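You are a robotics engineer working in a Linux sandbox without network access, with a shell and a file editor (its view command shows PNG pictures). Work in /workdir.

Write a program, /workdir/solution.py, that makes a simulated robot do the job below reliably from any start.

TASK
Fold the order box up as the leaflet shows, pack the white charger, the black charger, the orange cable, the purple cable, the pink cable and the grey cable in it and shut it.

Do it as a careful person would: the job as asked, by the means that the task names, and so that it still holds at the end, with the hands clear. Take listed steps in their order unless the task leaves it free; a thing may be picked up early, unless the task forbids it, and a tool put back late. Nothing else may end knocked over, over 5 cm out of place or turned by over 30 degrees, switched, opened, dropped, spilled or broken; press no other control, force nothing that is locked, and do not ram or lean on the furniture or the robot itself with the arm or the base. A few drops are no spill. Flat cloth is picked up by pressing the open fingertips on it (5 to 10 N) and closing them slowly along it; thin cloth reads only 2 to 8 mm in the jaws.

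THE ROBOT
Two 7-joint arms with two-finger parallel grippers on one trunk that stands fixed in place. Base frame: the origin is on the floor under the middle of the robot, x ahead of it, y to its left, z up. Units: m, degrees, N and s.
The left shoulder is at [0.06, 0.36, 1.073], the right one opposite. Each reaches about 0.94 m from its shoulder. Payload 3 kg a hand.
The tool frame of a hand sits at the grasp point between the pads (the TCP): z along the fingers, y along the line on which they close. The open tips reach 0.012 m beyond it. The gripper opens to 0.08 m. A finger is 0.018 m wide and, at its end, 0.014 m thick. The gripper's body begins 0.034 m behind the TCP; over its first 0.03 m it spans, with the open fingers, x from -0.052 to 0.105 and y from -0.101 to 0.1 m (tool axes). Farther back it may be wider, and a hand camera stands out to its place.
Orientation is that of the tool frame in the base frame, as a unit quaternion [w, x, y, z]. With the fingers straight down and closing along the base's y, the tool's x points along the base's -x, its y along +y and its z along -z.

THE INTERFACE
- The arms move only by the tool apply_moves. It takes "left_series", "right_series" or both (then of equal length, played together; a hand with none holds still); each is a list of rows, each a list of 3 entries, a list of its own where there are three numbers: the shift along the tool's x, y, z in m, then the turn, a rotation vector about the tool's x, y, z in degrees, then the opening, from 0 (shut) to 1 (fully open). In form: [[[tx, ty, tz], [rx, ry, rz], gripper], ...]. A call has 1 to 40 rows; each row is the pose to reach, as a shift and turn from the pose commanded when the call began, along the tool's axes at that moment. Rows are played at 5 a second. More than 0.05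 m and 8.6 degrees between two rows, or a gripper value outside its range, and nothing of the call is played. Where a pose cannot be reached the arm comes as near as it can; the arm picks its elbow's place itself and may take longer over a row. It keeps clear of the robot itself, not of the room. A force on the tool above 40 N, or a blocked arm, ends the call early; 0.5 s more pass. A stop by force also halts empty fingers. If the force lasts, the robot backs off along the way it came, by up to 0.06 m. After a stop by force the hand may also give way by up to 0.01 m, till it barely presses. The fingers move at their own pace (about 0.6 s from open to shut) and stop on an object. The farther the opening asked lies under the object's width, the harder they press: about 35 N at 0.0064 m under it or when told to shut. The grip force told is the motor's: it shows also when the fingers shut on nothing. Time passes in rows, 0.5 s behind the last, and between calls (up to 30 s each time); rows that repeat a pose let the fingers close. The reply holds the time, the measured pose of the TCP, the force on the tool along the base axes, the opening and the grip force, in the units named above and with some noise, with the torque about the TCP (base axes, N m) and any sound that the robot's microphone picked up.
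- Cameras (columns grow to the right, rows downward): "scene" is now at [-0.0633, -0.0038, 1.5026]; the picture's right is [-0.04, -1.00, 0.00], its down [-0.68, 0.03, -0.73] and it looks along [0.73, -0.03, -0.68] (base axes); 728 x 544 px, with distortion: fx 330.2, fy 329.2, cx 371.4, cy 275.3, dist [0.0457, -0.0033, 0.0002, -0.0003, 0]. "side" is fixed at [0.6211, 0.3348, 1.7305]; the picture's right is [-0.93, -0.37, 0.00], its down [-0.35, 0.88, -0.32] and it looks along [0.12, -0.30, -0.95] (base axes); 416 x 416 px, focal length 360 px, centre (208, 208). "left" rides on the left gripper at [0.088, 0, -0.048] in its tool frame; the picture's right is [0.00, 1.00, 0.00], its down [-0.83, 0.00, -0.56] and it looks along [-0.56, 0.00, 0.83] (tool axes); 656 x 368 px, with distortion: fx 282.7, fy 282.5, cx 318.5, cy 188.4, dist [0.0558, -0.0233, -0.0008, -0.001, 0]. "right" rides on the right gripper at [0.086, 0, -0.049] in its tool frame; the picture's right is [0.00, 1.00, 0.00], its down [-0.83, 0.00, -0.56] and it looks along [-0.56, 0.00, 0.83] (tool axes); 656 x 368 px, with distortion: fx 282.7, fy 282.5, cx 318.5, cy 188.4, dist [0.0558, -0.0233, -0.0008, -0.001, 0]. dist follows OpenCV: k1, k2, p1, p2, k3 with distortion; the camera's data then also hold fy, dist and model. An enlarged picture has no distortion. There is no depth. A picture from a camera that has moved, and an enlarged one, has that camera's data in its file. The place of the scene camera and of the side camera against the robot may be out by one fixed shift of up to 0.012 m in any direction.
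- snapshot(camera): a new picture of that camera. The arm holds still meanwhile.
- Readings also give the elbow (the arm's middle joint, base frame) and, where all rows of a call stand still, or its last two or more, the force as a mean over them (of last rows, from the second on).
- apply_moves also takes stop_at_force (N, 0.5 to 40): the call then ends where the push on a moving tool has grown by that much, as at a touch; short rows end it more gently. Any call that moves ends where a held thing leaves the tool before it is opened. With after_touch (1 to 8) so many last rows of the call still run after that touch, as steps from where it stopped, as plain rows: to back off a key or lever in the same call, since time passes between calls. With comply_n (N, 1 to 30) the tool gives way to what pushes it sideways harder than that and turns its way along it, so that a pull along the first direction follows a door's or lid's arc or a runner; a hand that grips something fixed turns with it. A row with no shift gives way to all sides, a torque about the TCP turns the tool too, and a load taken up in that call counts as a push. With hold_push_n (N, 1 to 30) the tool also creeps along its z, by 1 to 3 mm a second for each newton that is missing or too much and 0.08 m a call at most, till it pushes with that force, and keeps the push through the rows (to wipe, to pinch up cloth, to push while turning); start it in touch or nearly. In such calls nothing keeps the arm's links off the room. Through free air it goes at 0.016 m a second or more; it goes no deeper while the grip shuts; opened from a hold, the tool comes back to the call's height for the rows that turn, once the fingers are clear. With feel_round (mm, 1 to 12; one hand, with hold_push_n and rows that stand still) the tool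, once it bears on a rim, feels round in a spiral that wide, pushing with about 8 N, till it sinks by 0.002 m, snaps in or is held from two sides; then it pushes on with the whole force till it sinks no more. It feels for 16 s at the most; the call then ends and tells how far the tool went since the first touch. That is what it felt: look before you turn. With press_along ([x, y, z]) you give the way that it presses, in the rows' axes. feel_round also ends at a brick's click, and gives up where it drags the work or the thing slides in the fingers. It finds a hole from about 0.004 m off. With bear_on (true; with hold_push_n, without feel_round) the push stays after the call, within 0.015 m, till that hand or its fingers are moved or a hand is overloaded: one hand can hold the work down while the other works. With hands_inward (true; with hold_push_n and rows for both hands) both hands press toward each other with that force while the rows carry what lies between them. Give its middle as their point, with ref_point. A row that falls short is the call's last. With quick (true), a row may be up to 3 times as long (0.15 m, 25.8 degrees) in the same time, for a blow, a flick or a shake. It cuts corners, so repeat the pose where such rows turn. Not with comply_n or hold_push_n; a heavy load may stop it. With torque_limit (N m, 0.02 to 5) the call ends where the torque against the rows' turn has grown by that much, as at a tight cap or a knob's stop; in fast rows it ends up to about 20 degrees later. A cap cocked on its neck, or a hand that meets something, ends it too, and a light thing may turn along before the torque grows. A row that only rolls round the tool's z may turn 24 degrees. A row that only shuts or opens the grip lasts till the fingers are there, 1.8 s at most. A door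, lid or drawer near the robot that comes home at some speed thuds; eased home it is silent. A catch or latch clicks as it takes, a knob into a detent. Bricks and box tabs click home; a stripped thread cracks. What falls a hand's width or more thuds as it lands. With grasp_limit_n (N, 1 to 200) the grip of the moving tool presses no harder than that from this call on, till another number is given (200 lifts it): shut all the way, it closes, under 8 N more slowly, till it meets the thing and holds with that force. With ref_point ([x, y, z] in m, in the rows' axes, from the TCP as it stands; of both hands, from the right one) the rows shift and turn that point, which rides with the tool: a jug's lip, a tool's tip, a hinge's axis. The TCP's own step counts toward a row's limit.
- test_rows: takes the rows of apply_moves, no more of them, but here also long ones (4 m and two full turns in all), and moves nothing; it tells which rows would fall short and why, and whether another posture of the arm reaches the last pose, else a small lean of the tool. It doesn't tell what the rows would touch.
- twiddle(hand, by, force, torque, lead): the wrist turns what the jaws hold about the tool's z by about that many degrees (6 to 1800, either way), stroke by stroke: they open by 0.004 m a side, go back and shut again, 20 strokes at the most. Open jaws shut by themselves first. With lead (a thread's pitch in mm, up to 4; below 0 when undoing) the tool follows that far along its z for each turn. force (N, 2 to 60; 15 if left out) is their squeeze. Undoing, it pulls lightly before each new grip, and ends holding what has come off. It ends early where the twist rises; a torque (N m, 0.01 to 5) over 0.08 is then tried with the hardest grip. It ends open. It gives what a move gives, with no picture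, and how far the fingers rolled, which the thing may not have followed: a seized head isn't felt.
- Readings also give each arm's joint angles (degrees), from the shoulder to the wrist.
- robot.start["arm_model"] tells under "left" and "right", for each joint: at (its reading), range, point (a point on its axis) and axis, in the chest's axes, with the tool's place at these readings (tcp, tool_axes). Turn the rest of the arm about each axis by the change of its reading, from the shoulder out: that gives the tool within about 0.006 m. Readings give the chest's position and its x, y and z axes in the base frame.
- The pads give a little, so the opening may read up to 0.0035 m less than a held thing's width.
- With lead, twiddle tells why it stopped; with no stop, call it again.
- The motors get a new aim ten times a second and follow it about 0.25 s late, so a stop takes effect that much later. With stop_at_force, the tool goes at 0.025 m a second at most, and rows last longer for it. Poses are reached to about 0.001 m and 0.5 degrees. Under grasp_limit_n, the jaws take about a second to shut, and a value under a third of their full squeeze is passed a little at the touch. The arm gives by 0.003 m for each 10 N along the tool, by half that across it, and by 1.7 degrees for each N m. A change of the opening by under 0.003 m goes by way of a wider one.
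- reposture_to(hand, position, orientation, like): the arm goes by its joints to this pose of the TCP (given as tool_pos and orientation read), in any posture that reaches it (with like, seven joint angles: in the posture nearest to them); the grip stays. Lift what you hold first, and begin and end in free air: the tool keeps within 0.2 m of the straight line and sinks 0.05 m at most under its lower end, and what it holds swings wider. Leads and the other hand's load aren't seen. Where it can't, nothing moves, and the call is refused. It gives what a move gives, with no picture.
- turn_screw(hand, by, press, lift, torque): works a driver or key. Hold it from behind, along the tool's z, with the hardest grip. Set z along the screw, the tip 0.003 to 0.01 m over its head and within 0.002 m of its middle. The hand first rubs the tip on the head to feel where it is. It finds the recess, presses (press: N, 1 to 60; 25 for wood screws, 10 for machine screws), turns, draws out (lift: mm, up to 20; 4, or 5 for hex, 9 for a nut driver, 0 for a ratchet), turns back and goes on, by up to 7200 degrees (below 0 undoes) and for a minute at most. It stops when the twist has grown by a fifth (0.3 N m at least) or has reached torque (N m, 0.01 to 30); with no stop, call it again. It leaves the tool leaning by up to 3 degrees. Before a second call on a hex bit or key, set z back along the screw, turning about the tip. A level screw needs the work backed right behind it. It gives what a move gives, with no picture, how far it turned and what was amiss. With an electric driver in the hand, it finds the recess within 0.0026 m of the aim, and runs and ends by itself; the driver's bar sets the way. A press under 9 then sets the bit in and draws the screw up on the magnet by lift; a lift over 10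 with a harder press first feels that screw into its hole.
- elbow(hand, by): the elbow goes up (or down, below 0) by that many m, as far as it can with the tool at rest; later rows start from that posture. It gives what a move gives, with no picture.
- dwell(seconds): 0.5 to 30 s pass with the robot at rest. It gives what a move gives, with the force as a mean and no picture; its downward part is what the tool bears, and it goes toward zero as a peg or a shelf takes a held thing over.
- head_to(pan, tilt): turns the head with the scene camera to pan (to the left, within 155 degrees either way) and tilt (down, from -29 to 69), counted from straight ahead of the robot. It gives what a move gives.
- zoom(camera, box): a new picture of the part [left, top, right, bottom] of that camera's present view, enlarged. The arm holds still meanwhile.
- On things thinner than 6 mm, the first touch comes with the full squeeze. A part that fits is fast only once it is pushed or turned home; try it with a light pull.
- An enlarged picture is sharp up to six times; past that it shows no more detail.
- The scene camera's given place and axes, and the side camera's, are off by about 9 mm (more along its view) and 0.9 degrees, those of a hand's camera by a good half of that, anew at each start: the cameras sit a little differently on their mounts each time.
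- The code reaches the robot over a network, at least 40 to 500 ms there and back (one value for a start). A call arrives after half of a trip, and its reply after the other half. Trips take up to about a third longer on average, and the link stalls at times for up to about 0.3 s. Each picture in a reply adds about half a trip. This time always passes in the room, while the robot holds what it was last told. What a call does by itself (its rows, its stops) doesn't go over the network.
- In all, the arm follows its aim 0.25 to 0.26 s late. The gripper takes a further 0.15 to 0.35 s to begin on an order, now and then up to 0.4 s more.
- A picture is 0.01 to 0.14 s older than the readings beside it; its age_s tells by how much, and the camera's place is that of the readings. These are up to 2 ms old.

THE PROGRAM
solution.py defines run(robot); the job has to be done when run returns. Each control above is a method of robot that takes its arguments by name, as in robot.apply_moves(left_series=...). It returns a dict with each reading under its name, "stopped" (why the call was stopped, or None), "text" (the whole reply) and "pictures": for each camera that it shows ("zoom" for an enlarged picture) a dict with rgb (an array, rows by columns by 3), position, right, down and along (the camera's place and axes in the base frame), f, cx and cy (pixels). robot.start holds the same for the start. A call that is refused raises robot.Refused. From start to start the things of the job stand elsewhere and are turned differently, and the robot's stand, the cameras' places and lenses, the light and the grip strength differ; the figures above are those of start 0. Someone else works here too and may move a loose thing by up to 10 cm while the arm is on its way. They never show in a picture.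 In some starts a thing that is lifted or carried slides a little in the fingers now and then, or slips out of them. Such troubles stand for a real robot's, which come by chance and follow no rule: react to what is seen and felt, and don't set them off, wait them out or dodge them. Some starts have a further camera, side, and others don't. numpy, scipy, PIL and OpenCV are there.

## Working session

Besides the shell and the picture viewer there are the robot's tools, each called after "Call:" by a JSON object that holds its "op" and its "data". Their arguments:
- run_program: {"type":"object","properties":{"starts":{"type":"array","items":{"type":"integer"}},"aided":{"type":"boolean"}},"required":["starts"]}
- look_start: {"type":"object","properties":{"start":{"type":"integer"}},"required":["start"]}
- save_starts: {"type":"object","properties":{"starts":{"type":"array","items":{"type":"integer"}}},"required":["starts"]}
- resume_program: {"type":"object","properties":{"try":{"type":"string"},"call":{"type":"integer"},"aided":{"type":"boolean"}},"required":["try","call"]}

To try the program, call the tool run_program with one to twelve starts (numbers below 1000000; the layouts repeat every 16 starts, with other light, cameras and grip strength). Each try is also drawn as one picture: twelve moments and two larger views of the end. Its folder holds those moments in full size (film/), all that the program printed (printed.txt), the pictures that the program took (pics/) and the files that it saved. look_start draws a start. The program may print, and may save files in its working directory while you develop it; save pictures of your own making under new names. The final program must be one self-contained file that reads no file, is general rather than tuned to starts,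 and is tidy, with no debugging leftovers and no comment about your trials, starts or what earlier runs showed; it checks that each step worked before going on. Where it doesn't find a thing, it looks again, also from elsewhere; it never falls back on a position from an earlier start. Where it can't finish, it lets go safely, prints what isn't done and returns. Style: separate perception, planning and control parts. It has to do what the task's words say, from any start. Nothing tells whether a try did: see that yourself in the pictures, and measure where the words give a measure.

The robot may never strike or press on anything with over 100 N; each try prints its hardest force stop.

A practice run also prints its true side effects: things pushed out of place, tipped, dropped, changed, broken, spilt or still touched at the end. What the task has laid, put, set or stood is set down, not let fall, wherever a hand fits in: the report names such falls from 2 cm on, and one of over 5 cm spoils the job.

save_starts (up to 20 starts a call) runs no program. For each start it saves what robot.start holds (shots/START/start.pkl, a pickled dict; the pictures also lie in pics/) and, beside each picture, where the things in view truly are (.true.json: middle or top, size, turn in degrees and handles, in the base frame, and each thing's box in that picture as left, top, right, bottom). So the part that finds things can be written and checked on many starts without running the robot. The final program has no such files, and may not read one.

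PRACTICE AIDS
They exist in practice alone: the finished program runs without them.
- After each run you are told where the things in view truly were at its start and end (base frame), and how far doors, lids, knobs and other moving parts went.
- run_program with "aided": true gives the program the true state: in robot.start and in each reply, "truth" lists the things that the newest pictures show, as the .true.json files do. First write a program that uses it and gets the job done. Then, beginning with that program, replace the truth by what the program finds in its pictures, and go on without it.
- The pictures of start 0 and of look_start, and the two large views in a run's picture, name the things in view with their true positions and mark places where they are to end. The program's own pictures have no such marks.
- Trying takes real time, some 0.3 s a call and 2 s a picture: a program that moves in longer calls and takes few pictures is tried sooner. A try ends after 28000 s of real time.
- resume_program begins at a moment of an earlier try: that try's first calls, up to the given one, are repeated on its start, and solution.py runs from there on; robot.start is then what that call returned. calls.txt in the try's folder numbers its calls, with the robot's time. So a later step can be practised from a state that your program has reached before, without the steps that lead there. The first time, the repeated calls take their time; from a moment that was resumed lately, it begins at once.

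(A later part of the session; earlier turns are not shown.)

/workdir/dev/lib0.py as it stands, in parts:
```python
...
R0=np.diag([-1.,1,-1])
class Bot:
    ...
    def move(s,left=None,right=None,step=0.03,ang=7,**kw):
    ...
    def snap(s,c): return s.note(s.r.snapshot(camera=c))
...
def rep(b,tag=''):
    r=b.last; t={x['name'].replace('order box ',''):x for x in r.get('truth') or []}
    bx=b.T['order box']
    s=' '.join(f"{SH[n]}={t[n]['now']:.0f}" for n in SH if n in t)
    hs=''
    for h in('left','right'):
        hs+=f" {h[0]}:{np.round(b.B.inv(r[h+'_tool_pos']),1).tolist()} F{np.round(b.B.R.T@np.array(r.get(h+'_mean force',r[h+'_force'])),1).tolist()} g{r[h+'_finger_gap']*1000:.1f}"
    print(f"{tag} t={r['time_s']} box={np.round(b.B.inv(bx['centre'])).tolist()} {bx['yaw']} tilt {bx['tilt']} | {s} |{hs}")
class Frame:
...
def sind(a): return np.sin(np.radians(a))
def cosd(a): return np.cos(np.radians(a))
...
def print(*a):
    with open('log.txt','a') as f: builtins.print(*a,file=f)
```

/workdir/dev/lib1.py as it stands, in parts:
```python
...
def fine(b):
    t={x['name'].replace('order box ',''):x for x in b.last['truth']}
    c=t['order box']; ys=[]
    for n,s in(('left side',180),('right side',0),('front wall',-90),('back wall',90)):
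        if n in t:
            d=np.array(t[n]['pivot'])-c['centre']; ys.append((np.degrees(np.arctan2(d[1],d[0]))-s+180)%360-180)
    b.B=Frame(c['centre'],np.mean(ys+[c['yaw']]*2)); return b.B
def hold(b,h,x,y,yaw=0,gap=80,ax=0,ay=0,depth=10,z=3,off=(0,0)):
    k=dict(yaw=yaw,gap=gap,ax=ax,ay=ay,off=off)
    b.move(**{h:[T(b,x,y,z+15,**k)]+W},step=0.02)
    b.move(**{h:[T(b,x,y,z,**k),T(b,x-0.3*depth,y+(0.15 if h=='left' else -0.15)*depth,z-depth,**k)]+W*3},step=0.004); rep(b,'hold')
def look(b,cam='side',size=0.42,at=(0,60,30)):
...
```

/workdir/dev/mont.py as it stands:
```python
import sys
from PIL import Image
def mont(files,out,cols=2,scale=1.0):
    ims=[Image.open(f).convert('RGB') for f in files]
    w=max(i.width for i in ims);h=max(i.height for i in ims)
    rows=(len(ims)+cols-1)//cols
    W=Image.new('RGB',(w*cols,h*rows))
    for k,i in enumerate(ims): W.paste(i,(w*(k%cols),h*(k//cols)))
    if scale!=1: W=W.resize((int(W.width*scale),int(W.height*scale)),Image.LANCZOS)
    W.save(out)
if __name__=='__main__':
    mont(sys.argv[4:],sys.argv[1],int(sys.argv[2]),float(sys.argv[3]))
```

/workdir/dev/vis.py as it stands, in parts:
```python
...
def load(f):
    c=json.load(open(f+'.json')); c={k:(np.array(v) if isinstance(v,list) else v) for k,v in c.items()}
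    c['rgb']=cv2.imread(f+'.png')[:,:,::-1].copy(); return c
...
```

View /workdir/start0/pics/000_scene.png

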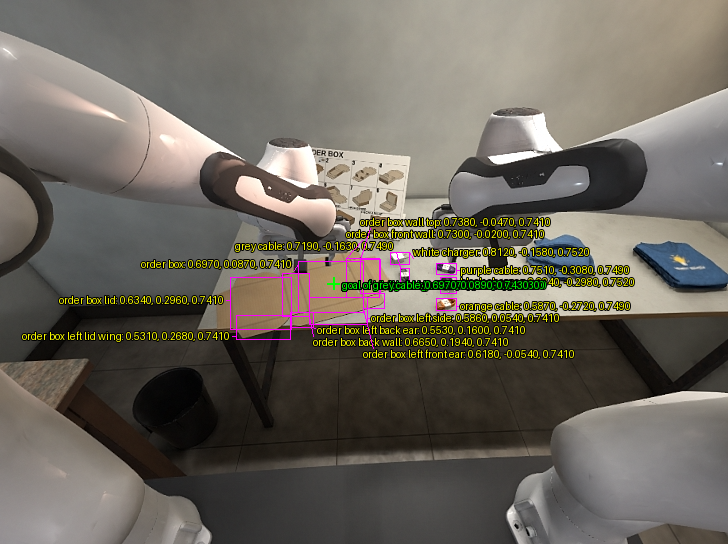

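View /workdir/start0/pics/000_side.png

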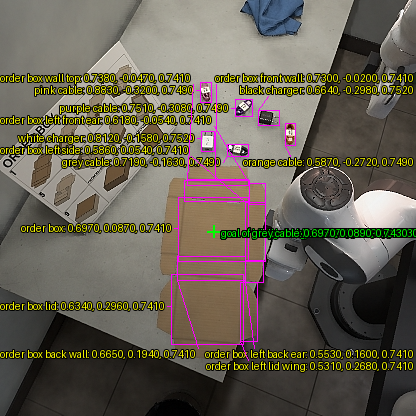

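```bash
cd /workdir; ls pics runs/013_start2 runs/013_start2/* runs/002_start0/pics; cat runs/013_start2/log.txt
```

```text
runs/013_start2/calls.txt
runs/013_start2/film.png
runs/013_start2/log.txt
runs/013_start2/printed.txt
runs/013_start2/solution.py

pics:
a.png
b.png
sides.png

runs/002_start0/pics:
000_left.json
000_left.png
000_right.json
000_right.png
000_scene.json
000_scene.png
000_side.json
000_side.png
003_scene.json
003_scene.png
004_zoom.json
004_zoom.png
005_zoom.json
005_zoom.png
006_zoom.json
006_zoom.png
007_zoom.json
007_zoom.png
008_zoom.json
008_zoom.png
010_left.json
010_left.png
011_zoom.json
011_zoom.png

runs/013_start2:
calls.txt
film
film.png
log.txt
pics
printed.txt
solution.py

runs/013_start2/film:
00_0s.png
01_7s.png
02_17s.png
03_23s.png
04_30s.png
05_35s.png
06_35s.png
07_41s.png
08_46s.png
09_52s.png
10_58s.png
11_58s.png

runs/013_start2/pics:
000_left.json
000_left.png
000_right.json
000_right.png
000_scene.json
000_scene.png
000_side.json
000_side.png
002_left.json
002_left.png
012_zoom.json
012_zoom.png
030_zoom.json
030_zoom.png
043_zoom.json
043_zoom.png
hold t=6.8 box=[0.0, 0.0, 1.0] 8.0 tilt 0 | LS=0 RS=0 LFE=-0 LBE=0 RBE=0 FW=-0 WT=-0 BW=0 | l:[-1.1, 30.5, 15.2] F[-1.2, -0.2, 6.7] g79.7 r:[-210.6, -235.4, 209.8] F[-0.2, -0.3, -0.1] g0.2
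drag t=10.2 box=[42.0, -16.0, 1.0] 6.0 tilt 0 | LS=0 RS=0 LBE=0 RBE=0 FW=0 BW=0 LID=-0 LW=0 | l:[0.5, 32.1, 15.2] F[2.0, -0.6, 7.8] g79.7 r:[-94.2, -289.7, 209.8] F[0.2, 0.3, 0.0] g0.2
 t=11.8 box=[41.0, -16.0, 1.0] 6.0 tilt 0 | LS=0 RS=0 LFE=0 LBE=0 RBE=0 FW=0 BW=0 LID=-0 | l:[-1.1, 30.6, 31.4] F[0.0, 0.0, 0.6] g79.8 r:[-94.0, -289.7, 209.7] F[-0.2, 0.0, 0.0] g0.2
 t=17.4 box=[0.0, 0.0, 1.0] 6.0 tilt 0 | LS=0 RS=0 LFE=0 LBE=0 RBE=0 FW=0 BW=0 LID=-0 | l:[44.0, 59.8, 72.5] F[-0.2, -0.2, 0.5] g79.8 r:[-160.3, -54.1, 72.3] F[0.7, -0.2, -0.3] g0.2
hold t=21.3 box=[0.0, 0.0, 1.0] 6.0 tilt 0 | LS=0 RS=0 LFE=0 LBE=0 RBE=0 BW=0 LID=-0 RW=0 | l:[43.7, 61.3, 15.0] F[-3.3, 1.9, 17.6] g79.9 r:[-160.6, -54.2, 72.7] F[-0.3, -0.0, 0.1] g0.2
pre t=26.0 box=[0.0, 0.0, 1.0] 6.0 tilt 0 | LS=0 RS=0 LFE=0 LBE=0 RBE=0 FW=0 BW=0 LID=-0 | l:[43.8, 61.3, 15.0] F[-2.2, 1.6, 17.2] g80.0 r:[-149.5, -55.0, 12.2] F[-3.9, 0.8, 3.6] g0.2
up t=27.3 box=[1.0, -0.0, 1.0] 7.0 tilt 0 | LS=4 RS=0 LFE=-0 LBE=0 RBE=0 FW=0 BW=0 LID=-0 | l:[44.1, 60.9, 15.0] F[-1.0, 0.5, 16.8] g80.0 r:[-148.1, -56.0, 17.1] F[-3.9, -0.2, -0.8] g0.2
30 t=29.5 box=[3.0, -0.0, 1.0] 7.0 tilt 0 | LS=0 RS=0 LFE=-0 LBE=0 RBE=0 FW=0 BW=0 LID=-0 | l:[45.3, 61.1, 15.1] F[2.2, -0.4, 15.9] g80.0 r:[-138.6, -55.2, 34.4] F[-0.0, -0.1, 0.0] g0.2
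60 t=31.9 box=[3.0, -0.0, 1.0] 7.0 tilt 0 | LS=0 RS=0 LFE=-0 RBE=0 FW=0 WT=0 BW=0 LID=-0 | l:[45.3, 61.1, 15.1] F[2.4, 0.1, 15.7] g80.0 r:[-123.8, -54.9, 50.1] F[0.0, 0.1, 0.0] g0.2
   txt: ['right hand out of reach, approached as far as the arm can: row 6 (row 6: the arm would meet the other arm; short by 0.005 m and 0.0 degrees)']
   STOP short
90 t=33.7 box=[3.0, -0.0, 1.0] 7.0 tilt 0 | LS=0 RS=0 LFE=-0 RBE=0 FW=0 WT=0 BW=0 LID=-0 | l:[45.3, 61.1, 15.1] F[2.8, -0.2, 16.8] g80.0 r:[-106.2, -54.5, 55.6] F[0.3, -0.3, -0.2] g0.2
   txt: ['right hand out of reach, approached as far as the arm can: row 1 (row 1: the arm would meet the other arm; short by 0.01 m and 0.0 degrees)']
   STOP short
110 t=34.4 box=[3.0, -0.0, 1.0] 7.0 tilt 0 | LS=0 RS=0 LFE=-0 RBE=0 FW=0 WT=0 BW=0 LID=-0 | l:[45.3, 61.1, 15.1] F[3.0, -1.1, 15.2] g80.0 r:[-106.2, -54.4, 55.7] F[0.2, 0.2, -0.6] g0.2
   txt: ['right hand out of reach, approached as far as the arm can: row 1 (row 1: the arm would meet the other arm; short by 0.025 m and 0.0 degrees)']
   STOP short
fin t=35.2 box=[3.0, -0.0, 1.0] 7.0 tilt 0 | LS=0 RS=0 LFE=-0 RBE=0 FW=0 WT=0 BW=0 LID=-0 | l:[45.3, 61.1, 15.1] F[1.9, -0.5, 15.2] g80.0 r:[-106.2, -54.4, 55.7] F[0.2, 0.2, -0.6] g0.2
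   txt: ['right hand out of reach, approached as far as the arm can: row 1 (row 1: the arm would meet the other arm; short by 0.019 m and 0.0 degrees)']
   STOP short
rel t=36.0 box=[3.0, -0.0, 1.0] 7.0 tilt 0 | LS=0 RS=0 LFE=-0 RBE=0 FW=0 WT=0 BW=0 LID=-0 | l:[45.3, 61.1, 15.1] F[2.1, -0.5, 15.5] g80.0 r:[-106.2, -54.4, 55.7] F[0.0, 0.1, -0.4] g0.2
   txt: ['left hand out of reach, approached as far as the arm can: row 4 (row 4: the arm is stretched; short by 0.016 m and 0.0 degrees)']
   STOP short
 t=39.2 box=[0.0, 0.0, 1.0] 7.0 tilt 0 | LS=0 RS=0 LFE=-0 RBE=0 FW=0 WT=0 IW=-0 BW=0 | l:[138.3, 57.2, 50.1] F[0.4, 0.7, 0.1] g0.0 r:[-43.2, -61.1, 94.3] F[0.2, -0.0, 0.2] g80.4
hold t=43.4 box=[0.0, 0.0, 1.0] 7.0 tilt 0 | LS=0 RS=0 LFE=0 RBE=0 FW=-0 WT=0 IW=-0 BW=0 | l:[138.2, 56.9, 50.1] F[0.3, 0.1, 0.2] g0.0 r:[-44.2, -60.7, 15.1] F[0.1, 1.2, 17.0] g80.3
   txt: ['left hand out of reach, approached as far as the arm can: row 1 (row 1: the arm is stretched; short by 0.012 m and 0.0 degrees)']
   STOP short
   txt: ['left hand out of reach, approached as far as the arm can: row 3 (row 3: the arm is stretched; short by 0.004 m and 0.0 degrees)']
   STOP short
pre t=45.5 box=[0.0, 0.0, 1.0] 7.0 tilt 0 | LS=0 RS=0 LFE=0 RBE=0 FW=-0 WT=0 IW=-0 BW=0 | l:[138.8, 58.0, 44.8] F[-0.6, 0.3, -0.5] g0.0 r:[-44.2, -60.8, 15.1] F[0.2, 1.4, 15.5] g80.3
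   txt: ['left hand out of reach, approached as far as the arm can: row 1 (row 1: the arm is stretched; short by 0.026 m and 0.0 degrees)']
   STOP short
up t=46.4 box=[0.0, 0.0, 1.0] 7.0 tilt 0 | LS=0 RS=0 LFE=0 RBE=0 FW=-0 WT=0 IW=-0 BW=0 | l:[138.2, 58.3, 42.8] F[-0.0, 0.7, -1.5] g0.0 r:[-44.2, -60.8, 15.1] F[-1.1, 2.4, 18.0] g80.3
   txt: ['left hand out of reach, approached as far as the arm can: row 1 (row 1: the arm is stretched; short by 0.02 m and 0.0 degrees)']
   STOP short
30 t=47.2 box=[0.0, 0.0, 1.0] 7.0 tilt 0 | LS=0 RS=0 LFE=0 RBE=0 FW=-0 WT=0 IW=-0 BW=0 | l:[138.3, 58.5, 40.5] F[-0.4, 0.2, 0.0] g0.0 r:[-44.2, -60.8, 15.1] F[-0.4, 0.5, 17.2] g80.3
60 t=49.5 box=[0.0, 0.0, 1.0] 7.0 tilt 0 | LS=0 RS=0 LFE=0 RBE=0 FW=-0 WT=0 IW=-0 BW=0 | l:[123.3, 54.8, 49.2] F[0.2, 0.1, 0.2] g0.0 r:[-44.2, -60.8, 15.1] F[0.4, 1.4, 17.0] g80.3
90 t=51.9 box=[0.0, 0.0, 1.0] 7.0 tilt 0 | LS=0 RS=0 LFE=0 RBE=0 FW=-0 WT=0 IW=-0 BW=0 | l:[99.6, 54.9, 54.8] F[0.0, -0.2, 0.0] g0.0 r:[-44.2, -60.8, 15.1] F[0.1, 1.3, 16.7] g80.3
110 t=53.9 box=[0.0, 0.0, 1.0] 7.0 tilt 0 | LS=0 RS=0 LFE=0 RBE=0 FW=-0 WT=0 IW=-0 BW=0 | l:[84.7, 54.9, 52.9] F[0.1, 0.1, 0.3] g0.0 r:[-44.2, -60.8, 15.1] F[-0.0, 1.3, 17.1] g80.3
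fin t=55.9 box=[0.0, 0.0, 1.0] 7.0 tilt 0 | LS=0 RS=0 LFE=0 RBE=0 FW=-0 WT=0 IW=-0 BW=0 | l:[71.3, 55.2, 45.4] F[-0.1, -0.0, -0.3] g0.0 r:[-44.2, -60.8, 15.1] F[-0.1, 1.5, 17.2] g80.3
rel t=58.0 box=[0.0, 0.0, 1.0] 7.0 tilt 0 | LS=0 RS=0 LFE=0 RBE=0 FW=-0 WT=0 IW=-0 BW=0 | l:[129.6, 54.5, 89.2] F[-0.4, -0.8, -0.4] g0.0 r:[-44.2, -60.8, 15.1] F[0.1, 0.2, 16.2] g80.3
 t=58.0 box=[0.0, 0.0, 1.0] 7.0 tilt 0 | LS=0 RS=0 LFE=0 RBE=0 FW=-0 WT=0 IW=-0 BW=0 | l:[129.6, 54.5, 89.2] F[-0.4, -0.8, -0.4] g0.0 r:[-44.2, -60.8, 15.1] F[0.1, 0.2, 16.2] g80.3
```

```bash
cd /workdir; python dev/mont.py pics/a.png 2 1.0 runs/002_start0/pics/00[4-7]_zoom.png
```

```text
(no output)
```

View /workdir/pics/a.png

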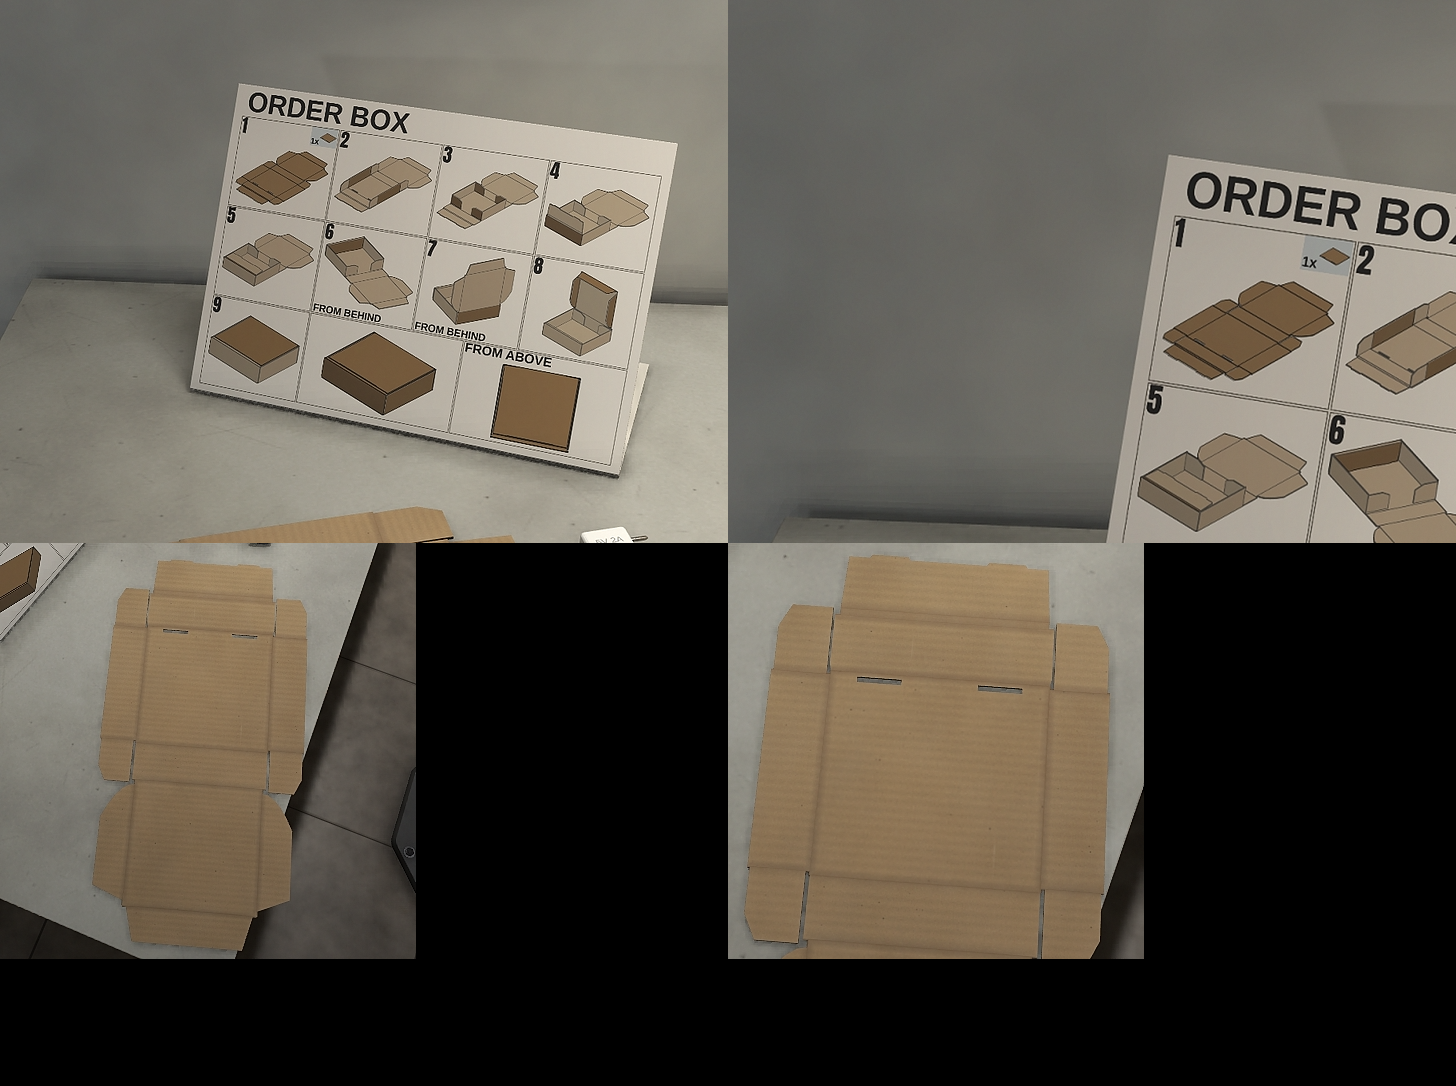

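```bash
cd /workdir; cat > dev/lay.py <<'E'
import json,glob,numpy as np
def layout(s):
    T={}
    for f in glob.glob(f'shots/{s}/pics/*.true.json'):
        for t in json.load(open(f))['things']: T[t['name']]=t
    return T
if __name__=='__main__':
  for s in range(16):
    T=layout(s); b=T['order box']
    print(s,b['centre'][:2],b['yaw'],' | '.join(f"{n[:2]} {t['centre'][0]:.2f} {t['centre'][1]:.2f}" for n,t in sorted(T.items()) if 'order' not in n))
E
python dev/lay.py; python dev/mont.py pics/a.png 4 0.6 $(for i in $(seq 0 15); do echo shots/$i/pics/000_scene.png; done)
```

```text
0 [0.697, 0.087] 17.0 bl 0.66 -0.30 | gr 0.72 -0.16 | or 0.59 -0.27 | pi 0.88 -0.32 | pu 0.75 -0.31 | wh 0.81 -0.16
1 [0.669, 0.149] 2.0 bl 0.73 -0.14 | gr 0.83 -0.07 | or 0.65 -0.13 | pi 0.87 -0.15 | pu 0.73 -0.28 | wh 0.87 0.11
2 [0.726, 0.013] 8.0 bl 0.62 -0.30 | gr 0.64 -0.38 | or 0.66 -0.45 | pi 0.78 -0.29 | pu 0.87 -0.31 | wh 0.91 -0.20
3 [0.667, 0.199] 15.0 bl 0.73 -0.16 | gr 0.86 -0.15 | or 0.57 -0.07 | pi 0.87 -0.06 | pu 0.64 -0.22 | wh 0.65 -0.10
4 [0.72, 0.254] 3.0 bl 0.62 -0.25 | gr 0.60 -0.06 | or 0.77 0.00 | pi 0.71 -0.27 | pu 0.83 -0.16 | wh 0.64 -0.14
5 [0.711, 0.138] 10.0 bl 0.89 -0.17 | gr 0.59 -0.16 | or 0.66 -0.18 | pi 0.64 -0.07 | pu 0.72 -0.30 | wh 0.79 -0.13
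6 [0.689, 0.225] 32.0 bl 0.61 -0.21 | gr 0.90 -0.15 | or 0.59 -0.02 | pi 0.70 -0.02 | pu 0.73 -0.21 | wh 0.77 -0.10
7 [0.724, 0.103] -4.0 bl 0.60 -0.13 | gr 0.64 -0.23 | or 0.76 -0.25 | pi 0.70 -0.16 | pu 0.90 -0.28 | wh 0.82 -0.17
8 [0.739, 0.256] 6.0 bl 0.85 -0.12 | gr 0.74 -0.24 | or 0.59 0.05 | pi 0.65 -0.04 | pu 0.63 -0.18 | wh 0.84 -0.03
9 [0.695, 0.227] -22.0 bl 0.61 -0.19 | gr 0.56 0.00 | or 0.85 0.00 | pi 0.84 -0.23 | pu 0.65 -0.05 | wh 0.82 -0.10
10 [0.681, -0.045] 0.0 bl 0.86 -0.13 | gr 0.67 -0.45 | or 0.60 -0.29 | pi 0.87 -0.24 | pu 0.84 -0.32 | wh 0.69 -0.30
11 [0.707, 0.194] 10.0 bl 0.75 -0.24 | gr 0.81 -0.14 | or 0.66 -0.27 | pi 0.74 -0.05 | pu 0.66 -0.13 | wh 0.83 -0.05
12 [0.716, 0.138] -11.0 bl 0.64 -0.26 | gr 0.65 -0.17 | or 0.72 -0.34 | pi 0.85 -0.09 | pu 0.92 -0.19 | wh 0.74 -0.12
13 [0.679, 0.165] 25.0 bl 0.88 -0.10 | gr 0.80 -0.27 | or 0.66 -0.09 | pi 0.59 -0.21 | pu 0.67 -0.20 | wh 0.82 -0.02
14 [0.689, 0.154] 26.0 bl 0.65 -0.15 | gr 0.88 -0.03 | or 0.80 -0.10 | pi 0.83 -0.25 | pu 0.71 -0.23 | wh 0.90 -0.15
15 [0.673, 0.236] -3.0 bl 0.71 -0.20 | gr 0.74 -0.05 | or 0.62 -0.12 | pi 0.86 -0.05 | pu 0.58 -0.02 | wh 0.66 -0.04
```

View /workdir/pics/sides.png

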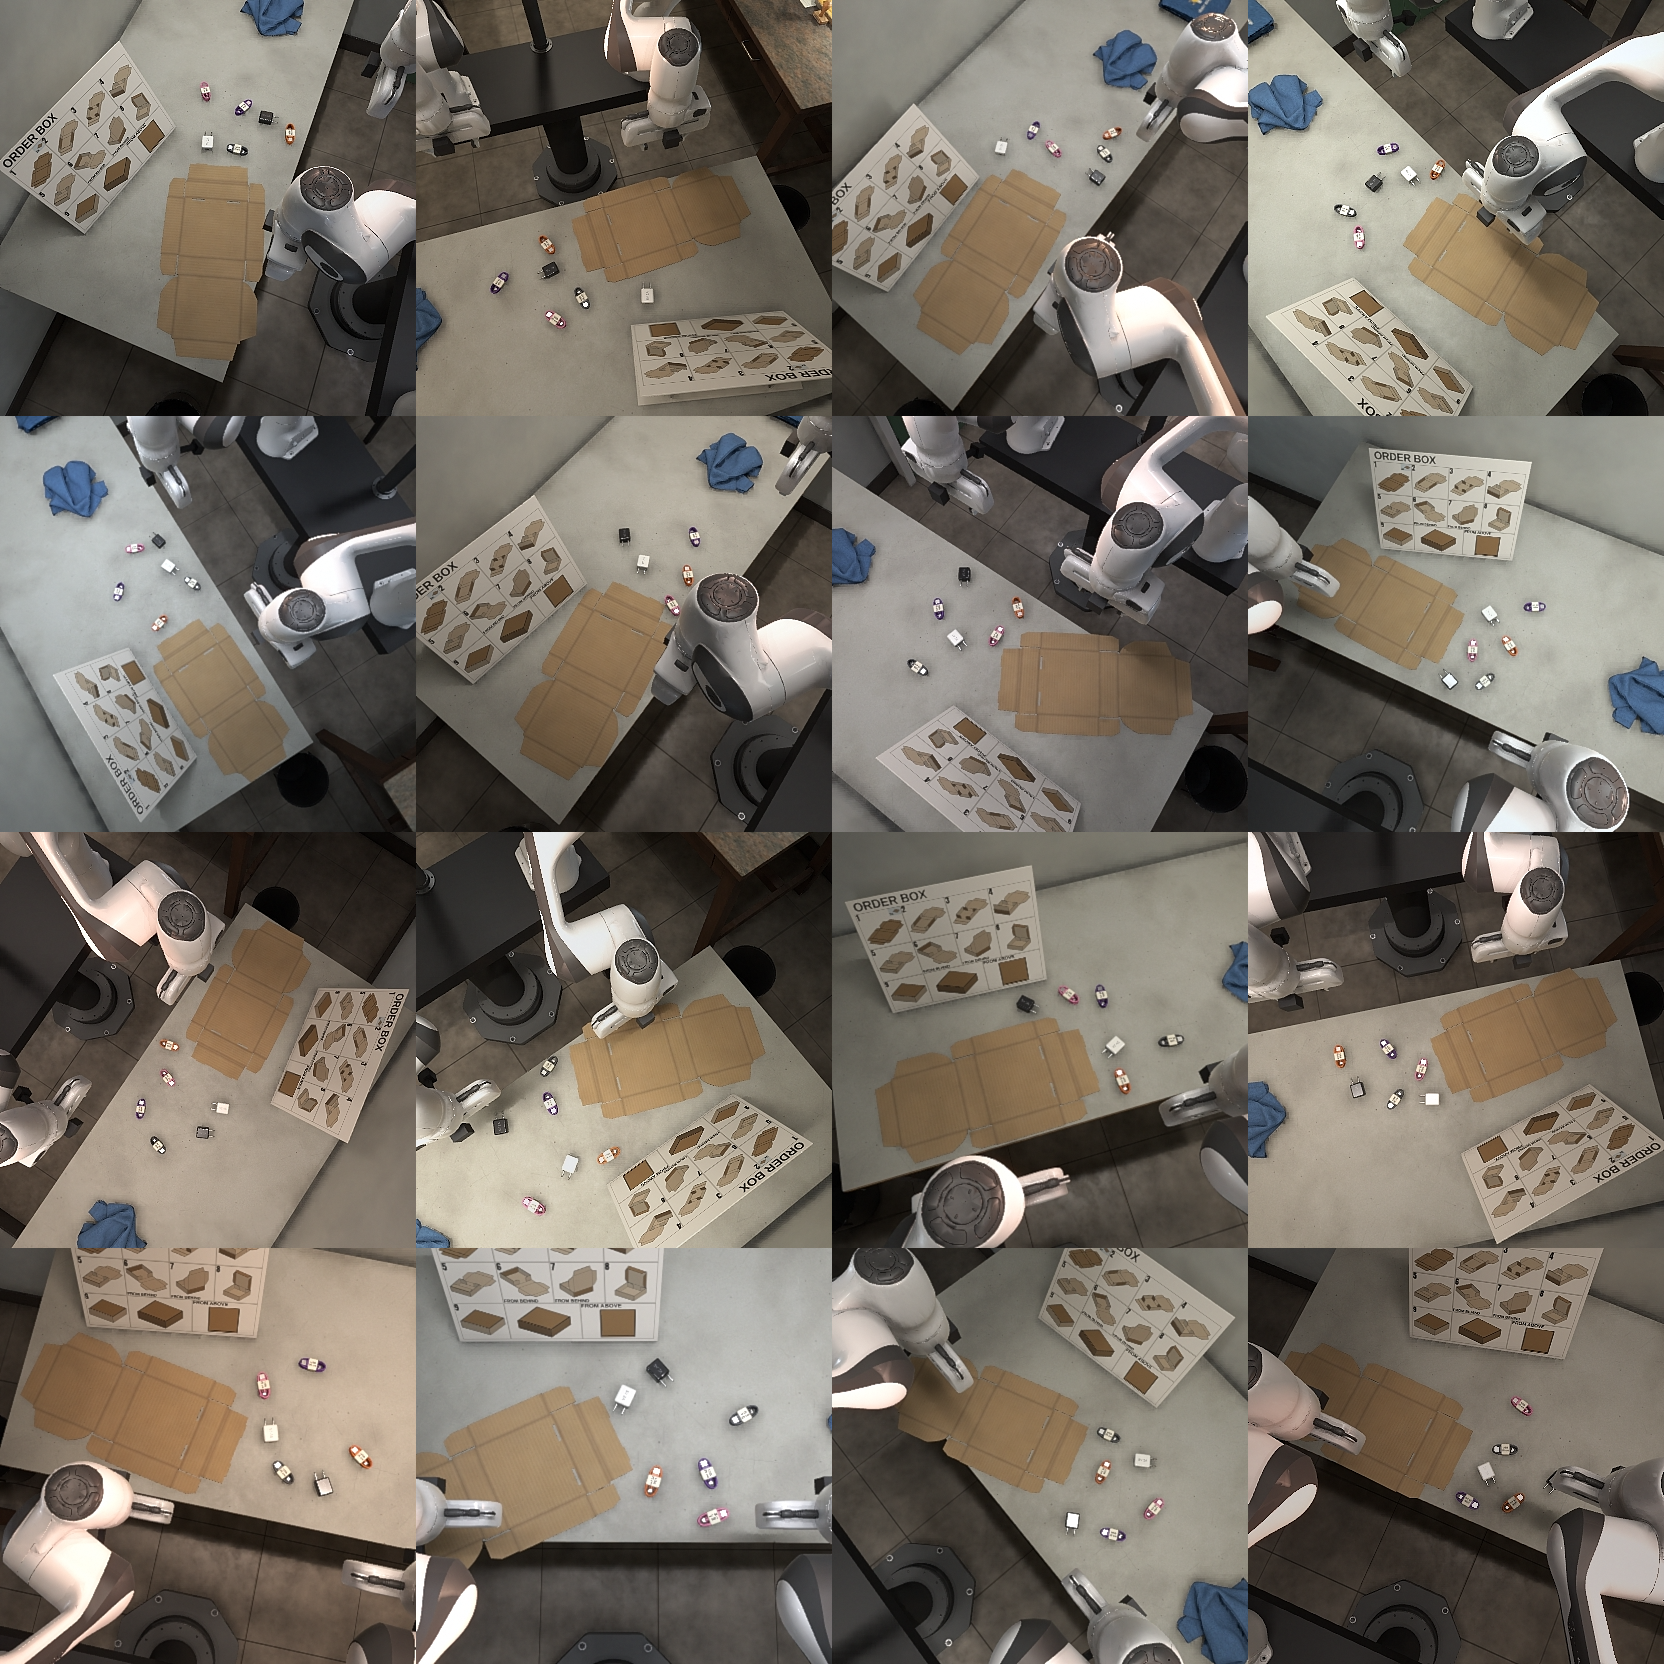

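```bash
cd /workdir; cat >> dev/lib1.py <<'E'
def test(b,left=None,right=None):
    args={}
    for h,w in(('left',left),('right',right)):
        if w:
            p0,Rc=b.cmd[h]
            args[h+'_series']=[[(Rc.T@(p-p0)).tolist(),np.degrees(Ro.from_matrix(Rc.T@R).as_rotvec()).tolist(),float(g)] for p,R,g in w]
    return b.r.test_rows(**args)
def pair(b,pts,y=0,gap=80,wait=0,dy=0,ax=0):
    L=[T(b,x,y+dy,z,yaw=-180,gap=gap,ay=-t,ax=-ax,off=(-HW,0)) for x,z,t in pts]+W*wait
    R=[T(b,-x,y-dy,z,yaw=0,gap=gap,ay=t,ax=ax,off=(HW,0)) for x,z,t in pts]+W*wait
    return dict(left=L,right=R)
def drag(b,c,yaw,n=5):
    for k in range(n):
        B=fine(b); G=Frame(c,yaw)
        if np.linalg.norm(B.o-G.o)<0.008 and abs(B.yaw-yaw)<3: break
        hold(b,'left',0,40,depth=9)
        b.B=G
        b.move(left=[T(b,-2.7,41.3,-6,gap=80)],step=0.008,ang=2.5); rep(b,'drag')
        b.move(left=[T(b,0,40,15,gap=80)],step=0.008)
    fine(b)
E
cat > dev/e5.py <<'E'
def run(robot):
    b=Bot(robot); fine(b)
    b.move(left=[T(b,0,30,100,gap=80)],right=[([0.5,-0.25,0.95],R0,0)])
    b.snap('left')
    drag(b,[0.635,0.06],25)
    b.move(left=[T(b,80,40,80,yaw=-90,gap=80),T(b,150,20,50,yaw=-180,gap=80)],right=[T(b,-200,-150,100),T(b,-170,0,60)]); rep(b)
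    look(b)
    k=dict(y=20)
    b.move(**pair(b,[(148,15,6)],wait=1,**k),step=0.02)
    b.move(**pair(b,[(148,-0.7,6)],wait=2,**k),step=0.004); rep(b,'down')
    for x in (142,140,138):
        b.move(**pair(b,[(x,-0.7,6)],wait=3,**k),step=0.002); rep(b,f'in{x}')
    b.move(**pair(b,[(138,15,6)],wait=3,**k),step=0.005); rep(b,'up')
    for x in (136,134,132,130):
        r=b.move(**pair(b,[(x,15+(138-x),6)],wait=3,**k),step=0.002); rep(b,f'in{x}')
        if r['stopped']: return
    look(b)
    for a in (45,60,75,90,100,110,120,128):
        r=b.move(**pair(b,[(91.5+45*cosd(a),45*sind(a),0)],wait=3,**k),step=0.004); rep(b,f'a{a}')
        if r['stopped']: break
    look(b)
    b.move(**pair(b,[(125,45,0)],wait=3,**k),step=0.01); rep(b,'rel')
    for t in (0,-10,-20,-30):
      for dy in (0,20,35):
        print(t,dy,test(b,**pair(b,[(x,40,t) for x in range(130,30,-10)],dy=dy))['text'][:150])
E
cat dev/lib0.py dev/lib1.py dev/e5.py > solution.py
```

```text
(no output)
```

Call:
{"op": "run_program", "data": {"starts": [2], "aided": true}}

```text
start 2: the program ran to its end; ended at 73 s after 55 calls; force stops 1, the hardest at 40 N; side effects: none; picture: runs/015_start2/film.png
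truly, at the start (base frame, m): order box middle [0.726, 0.013, 0.741], turned 8.0 degrees; white charger middle [0.91, -0.201, 0.752], turned -64.0 degrees; order box inside top [0.725, 0.014, 0.743], turned 8.0 degrees; black charger middle [0.62, -0.296, 0.752], turned -2.0 degrees; orange cable middle [0.661, -0.453, 0.749], turned -118.0 degrees; purple cable middle [0.867, -0.306, 0.749], turned -79.0 degrees; pink cable middle [0.776, -0.293, 0.749], turned 168.0 degrees; grey cable middle [0.639, -0.378, 0.749], turned 163.0 degrees; order box left back ear middle [0.595, 0.106, 0.741], turned to 0.0 degrees (shut 90.0, open 0.0); order box left side middle [0.61, -0.004, 0.741], turned to 0.0 degrees (shut 90.0, open 0.0); order box left lid wing middle [0.589, 0.217, 0.741], turned to 0.0 degrees (shut 90.0, open 0.0); order box left front ear middle [0.626, -0.115, 0.741], turned to -0.0 degrees (shut 90.0, open 0.0); order box back wall middle [0.71, 0.123, 0.741], turned to -0.0 degrees (shut 90.0, open 0.0); order box lid middle [0.695, 0.229, 0.741], turned to 0.0 degrees (shut 90.0, open 0.0); order box inner wall middle [0.75, -0.154, 0.741], turned to -0.0 degrees (shut 90.0, open 0.0); order box front wall middle [0.742, -0.098, 0.741], turned to -0.0 degrees (shut 90.0, open 0.0)
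truly, at the end (base frame, m): order box middle [0.631, 0.056, 0.742], turned 17.0 degrees; white charger middle [0.91, -0.201, 0.752], turned -64.0 degrees; order box inside top [0.63, 0.058, 0.743], turned 17.0 degrees; black charger middle [0.62, -0.296, 0.752], turned -2.0 degrees; orange cable middle [0.661, -0.453, 0.749], turned -118.0 degrees; purple cable middle [0.867, -0.306, 0.749], turned -79.0 degrees; pink cable middle [0.776, -0.293, 0.749], turned 168.0 degrees; grey cable middle [0.639, -0.378, 0.749], turned 163.0 degrees; order box right side middle [0.731, 0.087, 0.763], turned to 57.7 degrees (shut 90.0, open 0.0); order box left side middle [0.528, 0.025, 0.761], turned to 50.1 degrees (shut 90.0, open 0.0); order box right back ear middle [0.698, 0.194, 0.763], turned to 0.3 degrees (shut 90.0, open 0.0); order box left back ear middle [0.495, 0.131, 0.761], turned to 0.3 degrees (shut 90.0, open 0.0); order box right front ear middle [0.764, -0.02, 0.763], turned to -0.0 degrees (shut 90.0, open 0.0); order box left front ear middle [0.561, -0.083, 0.761], turned to 0.3 degrees (shut 90.0, open 0.0); order box back wall middle [0.598, 0.163, 0.742], turned to -0.2 degrees (shut 90.0, open 0.0); order box front wall middle [0.664, -0.05, 0.742], turned to -0.1 degrees (shut 90.0, open 0.0)
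truly, parts that move: order box left back ear turns from 90 (shut) to 0 (open) degrees: 0 at the start, 0 to 0.3 on the way, 0.3 at the end; order box left side turns from 90 (shut) to 0 (open) degrees: 0 at the start, -1.7 to 95.3 on the way, 50.1 at the end; order box left lid wing turns from 90 (shut) to 0 (open) degrees: 0 at the start, 0 to 0.1 on the way, 0.1 at the end; order box left front ear turns from 90 (shut) to 0 (open) degrees: -0 at the start, -0 to 0.3 on the way, 0.3 at the end; order box back wall turns from 90 (shut) to 0 (open) degrees: -0 at the start, -1.5 to 0.3 on the way, -0.2 at the end; order box lid turns from 90 (shut) to 0 (open) degrees: 0 at the start, -0.1 to 0 on the way, 0 at the end; order box inner wall turns from 90 (shut) to 0 (open) degrees: -0 at the start, -0 to -0 on the way, -0 at the end; order box front wall turns from 90 (shut) to 0 (open) degrees: -0 at the start, -0.1 to -0 on the way, -0.1 at the end
```

```bash
cd /workdir; cat $(ls -d runs/* | tail -1)/log.txt
```

```text
hold t=7.0 box=[0.0, 0.0, 1.0] 8.0 tilt 0 | LS=0 RS=0 LBE=0 RBE=0 FW=-0 WT=-0 BW=0 LID=-0 | l:[-1.2, 40.6, 15.2] F[-2.0, 2.2, 14.9] g80.1 r:[-260.3, -228.3, 209.8] F[0.2, -0.2, -0.3] g0.2
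drag t=10.4 box=[5.0, -25.0, 1.0] 12.0 tilt 0 | LS=0 RS=0 LBE=0 RBE=0 FW=0 BW=0 LID=-0 LW=0 | l:[1.2, 40.4, 15.1] F[5.6, -3.3, 15.4] g80.0 r:[-252.4, -224.1, 209.6] F[-0.2, 0.4, 0.6] g0.2
   STOP stopped in row 6 (left hand): the force on the tool passed its limit at 40 N (the readings are from after the 
hold t=14.3 box=[0.0, 0.0, 1.0] 12.0 tilt 0 | LS=0 RS=0 LBE=0 RBE=0 FW=0 WT=0 BW=0 LID=-0 | l:[0.2, 39.7, 15.5] F[-0.5, -0.1, 1.5] g80.0 r:[-203.7, -252.1, 209.6] F[-0.1, -0.3, 0.7] g0.2
drag t=16.1 box=[-5.0, -14.0, 1.0] 14.0 tilt 0 | LS=0 RS=0 LBE=0 RBE=0 FW=0 WT=0 BW=0 LID=-0 | l:[-0.3, 37.3, 15.0] F[3.9, -3.5, 15.6] g79.7 r:[-252.7, -224.3, 209.6] F[-0.7, 0.7, 0.4] g0.2
hold t=21.0 box=[0.0, 0.0, 1.0] 13.0 tilt 0 | LS=0 RS=0 LBE=0 RBE=0 FW=0 WT=0 BW=0 LID=-0 | l:[0.0, 40.5, 15.2] F[1.8, 2.1, 14.0] g79.9 r:[-197.8, -257.1, 209.7] F[0.1, -0.3, -0.1] g0.2
drag t=22.6 box=[-7.0, -6.0, 1.0] 16.0 tilt 0 | LS=0 RS=0 LBE=0 RBE=0 FW=0 WT=0 BW=0 LID=-0 | l:[-0.1, 37.4, 15.3] F[3.7, -3.7, 15.4] g79.8 r:[-252.5, -224.3, 209.6] F[0.1, -0.2, -0.5] g0.2
hold t=27.5 box=[0.0, 0.0, 1.0] 16.0 tilt 0 | LS=0 RS=0 LBE=0 RBE=0 FW=-0 WT=0 BW=0 LID=-0 | l:[-0.0, 40.1, 14.9] F[0.6, 0.9, 17.2] g79.9 r:[-206.0, -255.3, 209.7] F[-0.2, -0.2, -0.1] g0.2
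drag t=28.9 box=[-8.0, -4.0, 1.0] 16.0 tilt 0 | LS=0 RS=0 LBE=0 RBE=0 FW=-0 WT=0 BW=0 LID=-0 | l:[-0.2, 38.5, 15.2] F[1.5, -0.7, 15.3] g79.5 r:[-252.6, -224.1, 209.7] F[0.5, 0.3, 0.9] g0.2
hold t=33.8 box=[0.0, 0.0, 1.0] 16.0 tilt 0 | LS=0 RS=0 LBE=0 RBE=0 FW=0 WT=0 BW=0 LID=-0 | l:[0.0, 39.9, 15.1] F[1.1, 0.5, 14.8] g79.8 r:[-208.5, -255.7, 209.7] F[-0.0, 0.1, 0.0] g0.2
drag t=35.2 box=[-8.0, -3.0, 1.0] 17.0 tilt 0 | LS=0 RS=0 LBE=0 RBE=0 FW=0 WT=0 BW=0 LID=-0 | l:[-0.3, 38.6, 15.3] F[2.4, 0.2, 15.7] g79.7 r:[-252.6, -224.1, 209.7] F[-0.2, 0.1, 0.4] g0.2
 t=42.3 box=[0.0, 0.0, 2.0] 17.0 tilt 0 | LS=0 RS=0 LFE=-0 RFE=-0 LBE=0 RBE=0 FW=0 BW=-0 | l:[149.9, 21.0, 62.2] F[0.4, 0.5, -0.1] g80.0 r:[-169.4, -1.1, 72.2] F[-0.3, 0.2, -0.7] g0.2
down t=45.6 box=[0.0, 0.0, 2.0] 17.0 tilt 0 | LS=0 RS=0 LFE=-0 RFE=-0 LBE=0 RBE=0 FW=0 BW=-0 | l:[156.3, 20.4, 13.1] F[-0.4, -0.2, 1.8] g79.9 r:[-154.3, 19.8, 13.4] F[-0.2, 0.6, 0.2] g79.8
in142 t=47.5 box=[1.0, -0.0, 2.0] 17.0 tilt 0 | LS=-0 RS=0 LFE=0 RFE=-0 LBE=0 RBE=0 FW=0 BW=0 | l:[150.4, 20.6, 13.1] F[3.3, 0.5, 3.7] g80.0 r:[-148.1, 19.9, 12.3] F[-0.5, 0.2, 0.0] g79.8
in140 t=49.1 box=[1.0, 1.0, 2.0] 17.0 tilt 0 | LS=-1 RS=0 LFE=0 RFE=-0 LBE=0 RBE=0 FW=-0 BW=0 | l:[150.3, 20.5, 13.2] F[4.9, 1.3, 1.8] g80.0 r:[-147.8, 20.2, 11.6] F[-5.8, -0.4, 1.6] g79.8
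in138 t=50.7 box=[1.0, 1.0, 2.0] 17.0 tilt 0 | LS=-2 RS=0 LFE=0 RFE=-0 LBE=0 RBE=0 FW=-0 BW=0 | l:[149.7, 21.0, 13.2] F[9.9, 0.3, 0.5] g80.0 r:[-147.9, 20.5, 11.1] F[-10.1, -1.1, 2.7] g79.8
up t=52.7 box=[1.0, 1.0, 15.0] 17.0 tilt 0 | LS=2 RS=1 LFE=0 RFE=-0 LBE=0 RBE=0 FW=-0 BW=-2 | l:[150.0, 21.1, 28.1] F[10.2, 0.0, -0.2] g80.0 r:[-147.6, 20.4, 25.7] F[-10.6, -0.4, -0.3] g79.8
in136 t=54.2 box=[2.0, 2.0, 14.0] 17.0 tilt 1 | LS=4 RS=3 LFE=0 RFE=-0 LBE=0 RBE=0 FW=-0 BW=-2 | l:[149.9, 22.5, 30.4] F[15.2, 0.3, -0.3] g80.0 r:[-147.3, 21.3, 26.6] F[-15.2, -0.0, -0.4] g79.8
in134 t=55.8 box=[2.0, 2.0, 13.0] 17.0 tilt 1 | LS=8 RS=7 LFE=0 RFE=-0 LBE=0 RBE=0 FW=-0 BW=-2 | l:[149.8, 22.7, 32.4] F[18.4, 0.2, 0.0] g80.0 r:[-147.0, 21.4, 28.0] F[-18.2, -0.2, -0.6] g79.8
in132 t=57.4 box=[2.0, 2.0, 9.0] 17.0 tilt 1 | LS=15 RS=15 LFE=0 RFE=-0 LBE=0 RBE=0 FW=-0 BW=-1 | l:[148.2, 23.0, 35.9] F[20.2, -0.3, -0.1] g80.0 r:[-145.6, 21.0, 29.7] F[-20.4, -0.5, -0.6] g79.8
in130 t=59.0 box=[3.0, 1.0, 1.0] 17.0 tilt 0 | LS=25 RS=32 LFE=0 RFE=-0 LBE=0 RBE=0 FW=-0 BW=0 | l:[144.1, 22.3, 39.7] F[16.1, 1.8, 4.0] g80.0 r:[-141.6, 21.1, 33.0] F[-16.9, -0.4, 1.9] g79.8
a45 t=60.8 box=[3.0, 1.0, 1.0] 17.0 tilt 0 | LS=44 RS=50 LFE=0 RFE=-0 LBE=0 RBE=0 FW=-0 BW=0 | l:[135.9, 21.6, 49.1] F[10.5, 1.8, 6.5] g80.0 r:[-133.9, 21.4, 45.1] F[-14.8, -0.3, 7.5] g79.8
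a60 t=62.6 box=[4.0, 1.0, 1.0] 17.0 tilt 0 | LS=58 RS=68 LFE=0 RFE=-0 LBE=0 RBE=0 FW=0 BW=0 | l:[123.8, 20.3, 53.6] F[5.6, 0.7, 3.4] g80.0 r:[-123.8, 20.5, 51.5] F[-7.8, 1.7, 4.8] g79.8
a75 t=64.4 box=[6.0, 1.0, 1.0] 17.0 tilt 0 | LS=73 RS=85 LFE=0 RFE=-0 LBE=0 RBE=0 FW=0 BW=0 | l:[111.4, 20.3, 56.4] F[3.4, -0.0, 0.1] g80.0 r:[-110.7, 20.1, 55.8] F[-4.3, 0.3, 2.4] g79.8
a90 t=66.6 box=[7.0, 1.0, 1.0] 17.0 tilt 0 | LS=86 RS=99 LFE=0 RFE=-0 LBE=0 RBE=0 FW=0 BW=0 | l:[101.4, 19.6, 56.0] F[3.6, 0.2, 0.3] g80.0 r:[-98.6, 20.2, 57.5] F[-3.2, -0.3, 1.1] g79.8
a100 t=68.8 box=[6.0, 1.0, 1.0] 17.0 tilt 0 | LS=95 RS=107 LFE=0 RFE=-0 LBE=0 RBE=0 FW=0 BW=0 | l:[94.3, 19.8, 57.2] F[3.0, 0.2, 0.8] g80.0 r:[-92.0, 20.5, 55.8] F[-3.4, 0.1, 0.8] g79.8
   STOP stopped in row 2 (left hand): the arm was blocked (hand on something outside); the commanded pose is now the m
a110 t=69.6 box=[6.0, 1.0, 1.0] 17.0 tilt 0 | LS=94 RS=106 LFE=0 RFE=-0 LBE=0 RBE=0 FW=0 BW=0 | l:[95.2, 20.3, 57.9] F[3.3, 0.3, 0.2] g80.0 r:[-92.8, 20.6, 55.5] F[-2.6, -0.3, 0.3] g79.8
rel t=71.9 box=[3.0, 0.0, 2.0] 17.0 tilt 0 | LS=50 RS=58 LFE=0 RFE=-0 LBE=0 RBE=0 FW=-0 BW=-0 | l:[133.2, 19.1, 56.7] F[0.0, -0.6, 0.2] g80.0 r:[-132.3, 19.4, 57.3] F[-0.1, -0.3, -0.1] g79.8
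0 0 left hand would fall short: row 6, 7, 8 (row 6: the arm would meet the other arm; short by 0.01 m and 0.0 degrees; no clear posture reaches the last p
0 20 every row is in reach
0 35 every row is in reach
-10 0 every row is in reach
-10 20 every row is in reach
-10 35 every row is in reach
-20 0 left hand would fall short: row 1 (row 1: the arm is stretched; short by 0.003 m and 2.0 degrees; another posture of the arm reaches the last pose)
-20 20 every row is in reach
-20 35 every row is in reach
-30 0 left hand would fall short: row 1, 2, 3, 4, 5 (row 1: the arm is stretched; short by 0.009 m and 11.0 degrees; another posture of the arm reaches the 
-30 20 left hand would fall short: row 1, 2, 3, 4 (row 1: the arm is stretched; short by 0.004 m and 9.0 degrees; another posture of the arm reaches the last
-30 35 left hand would fall short: row 1, 2, 3 (row 1: the arm is stretched; short by 0.005 m and 7.0 degrees; another posture of the arm reaches the last po
```

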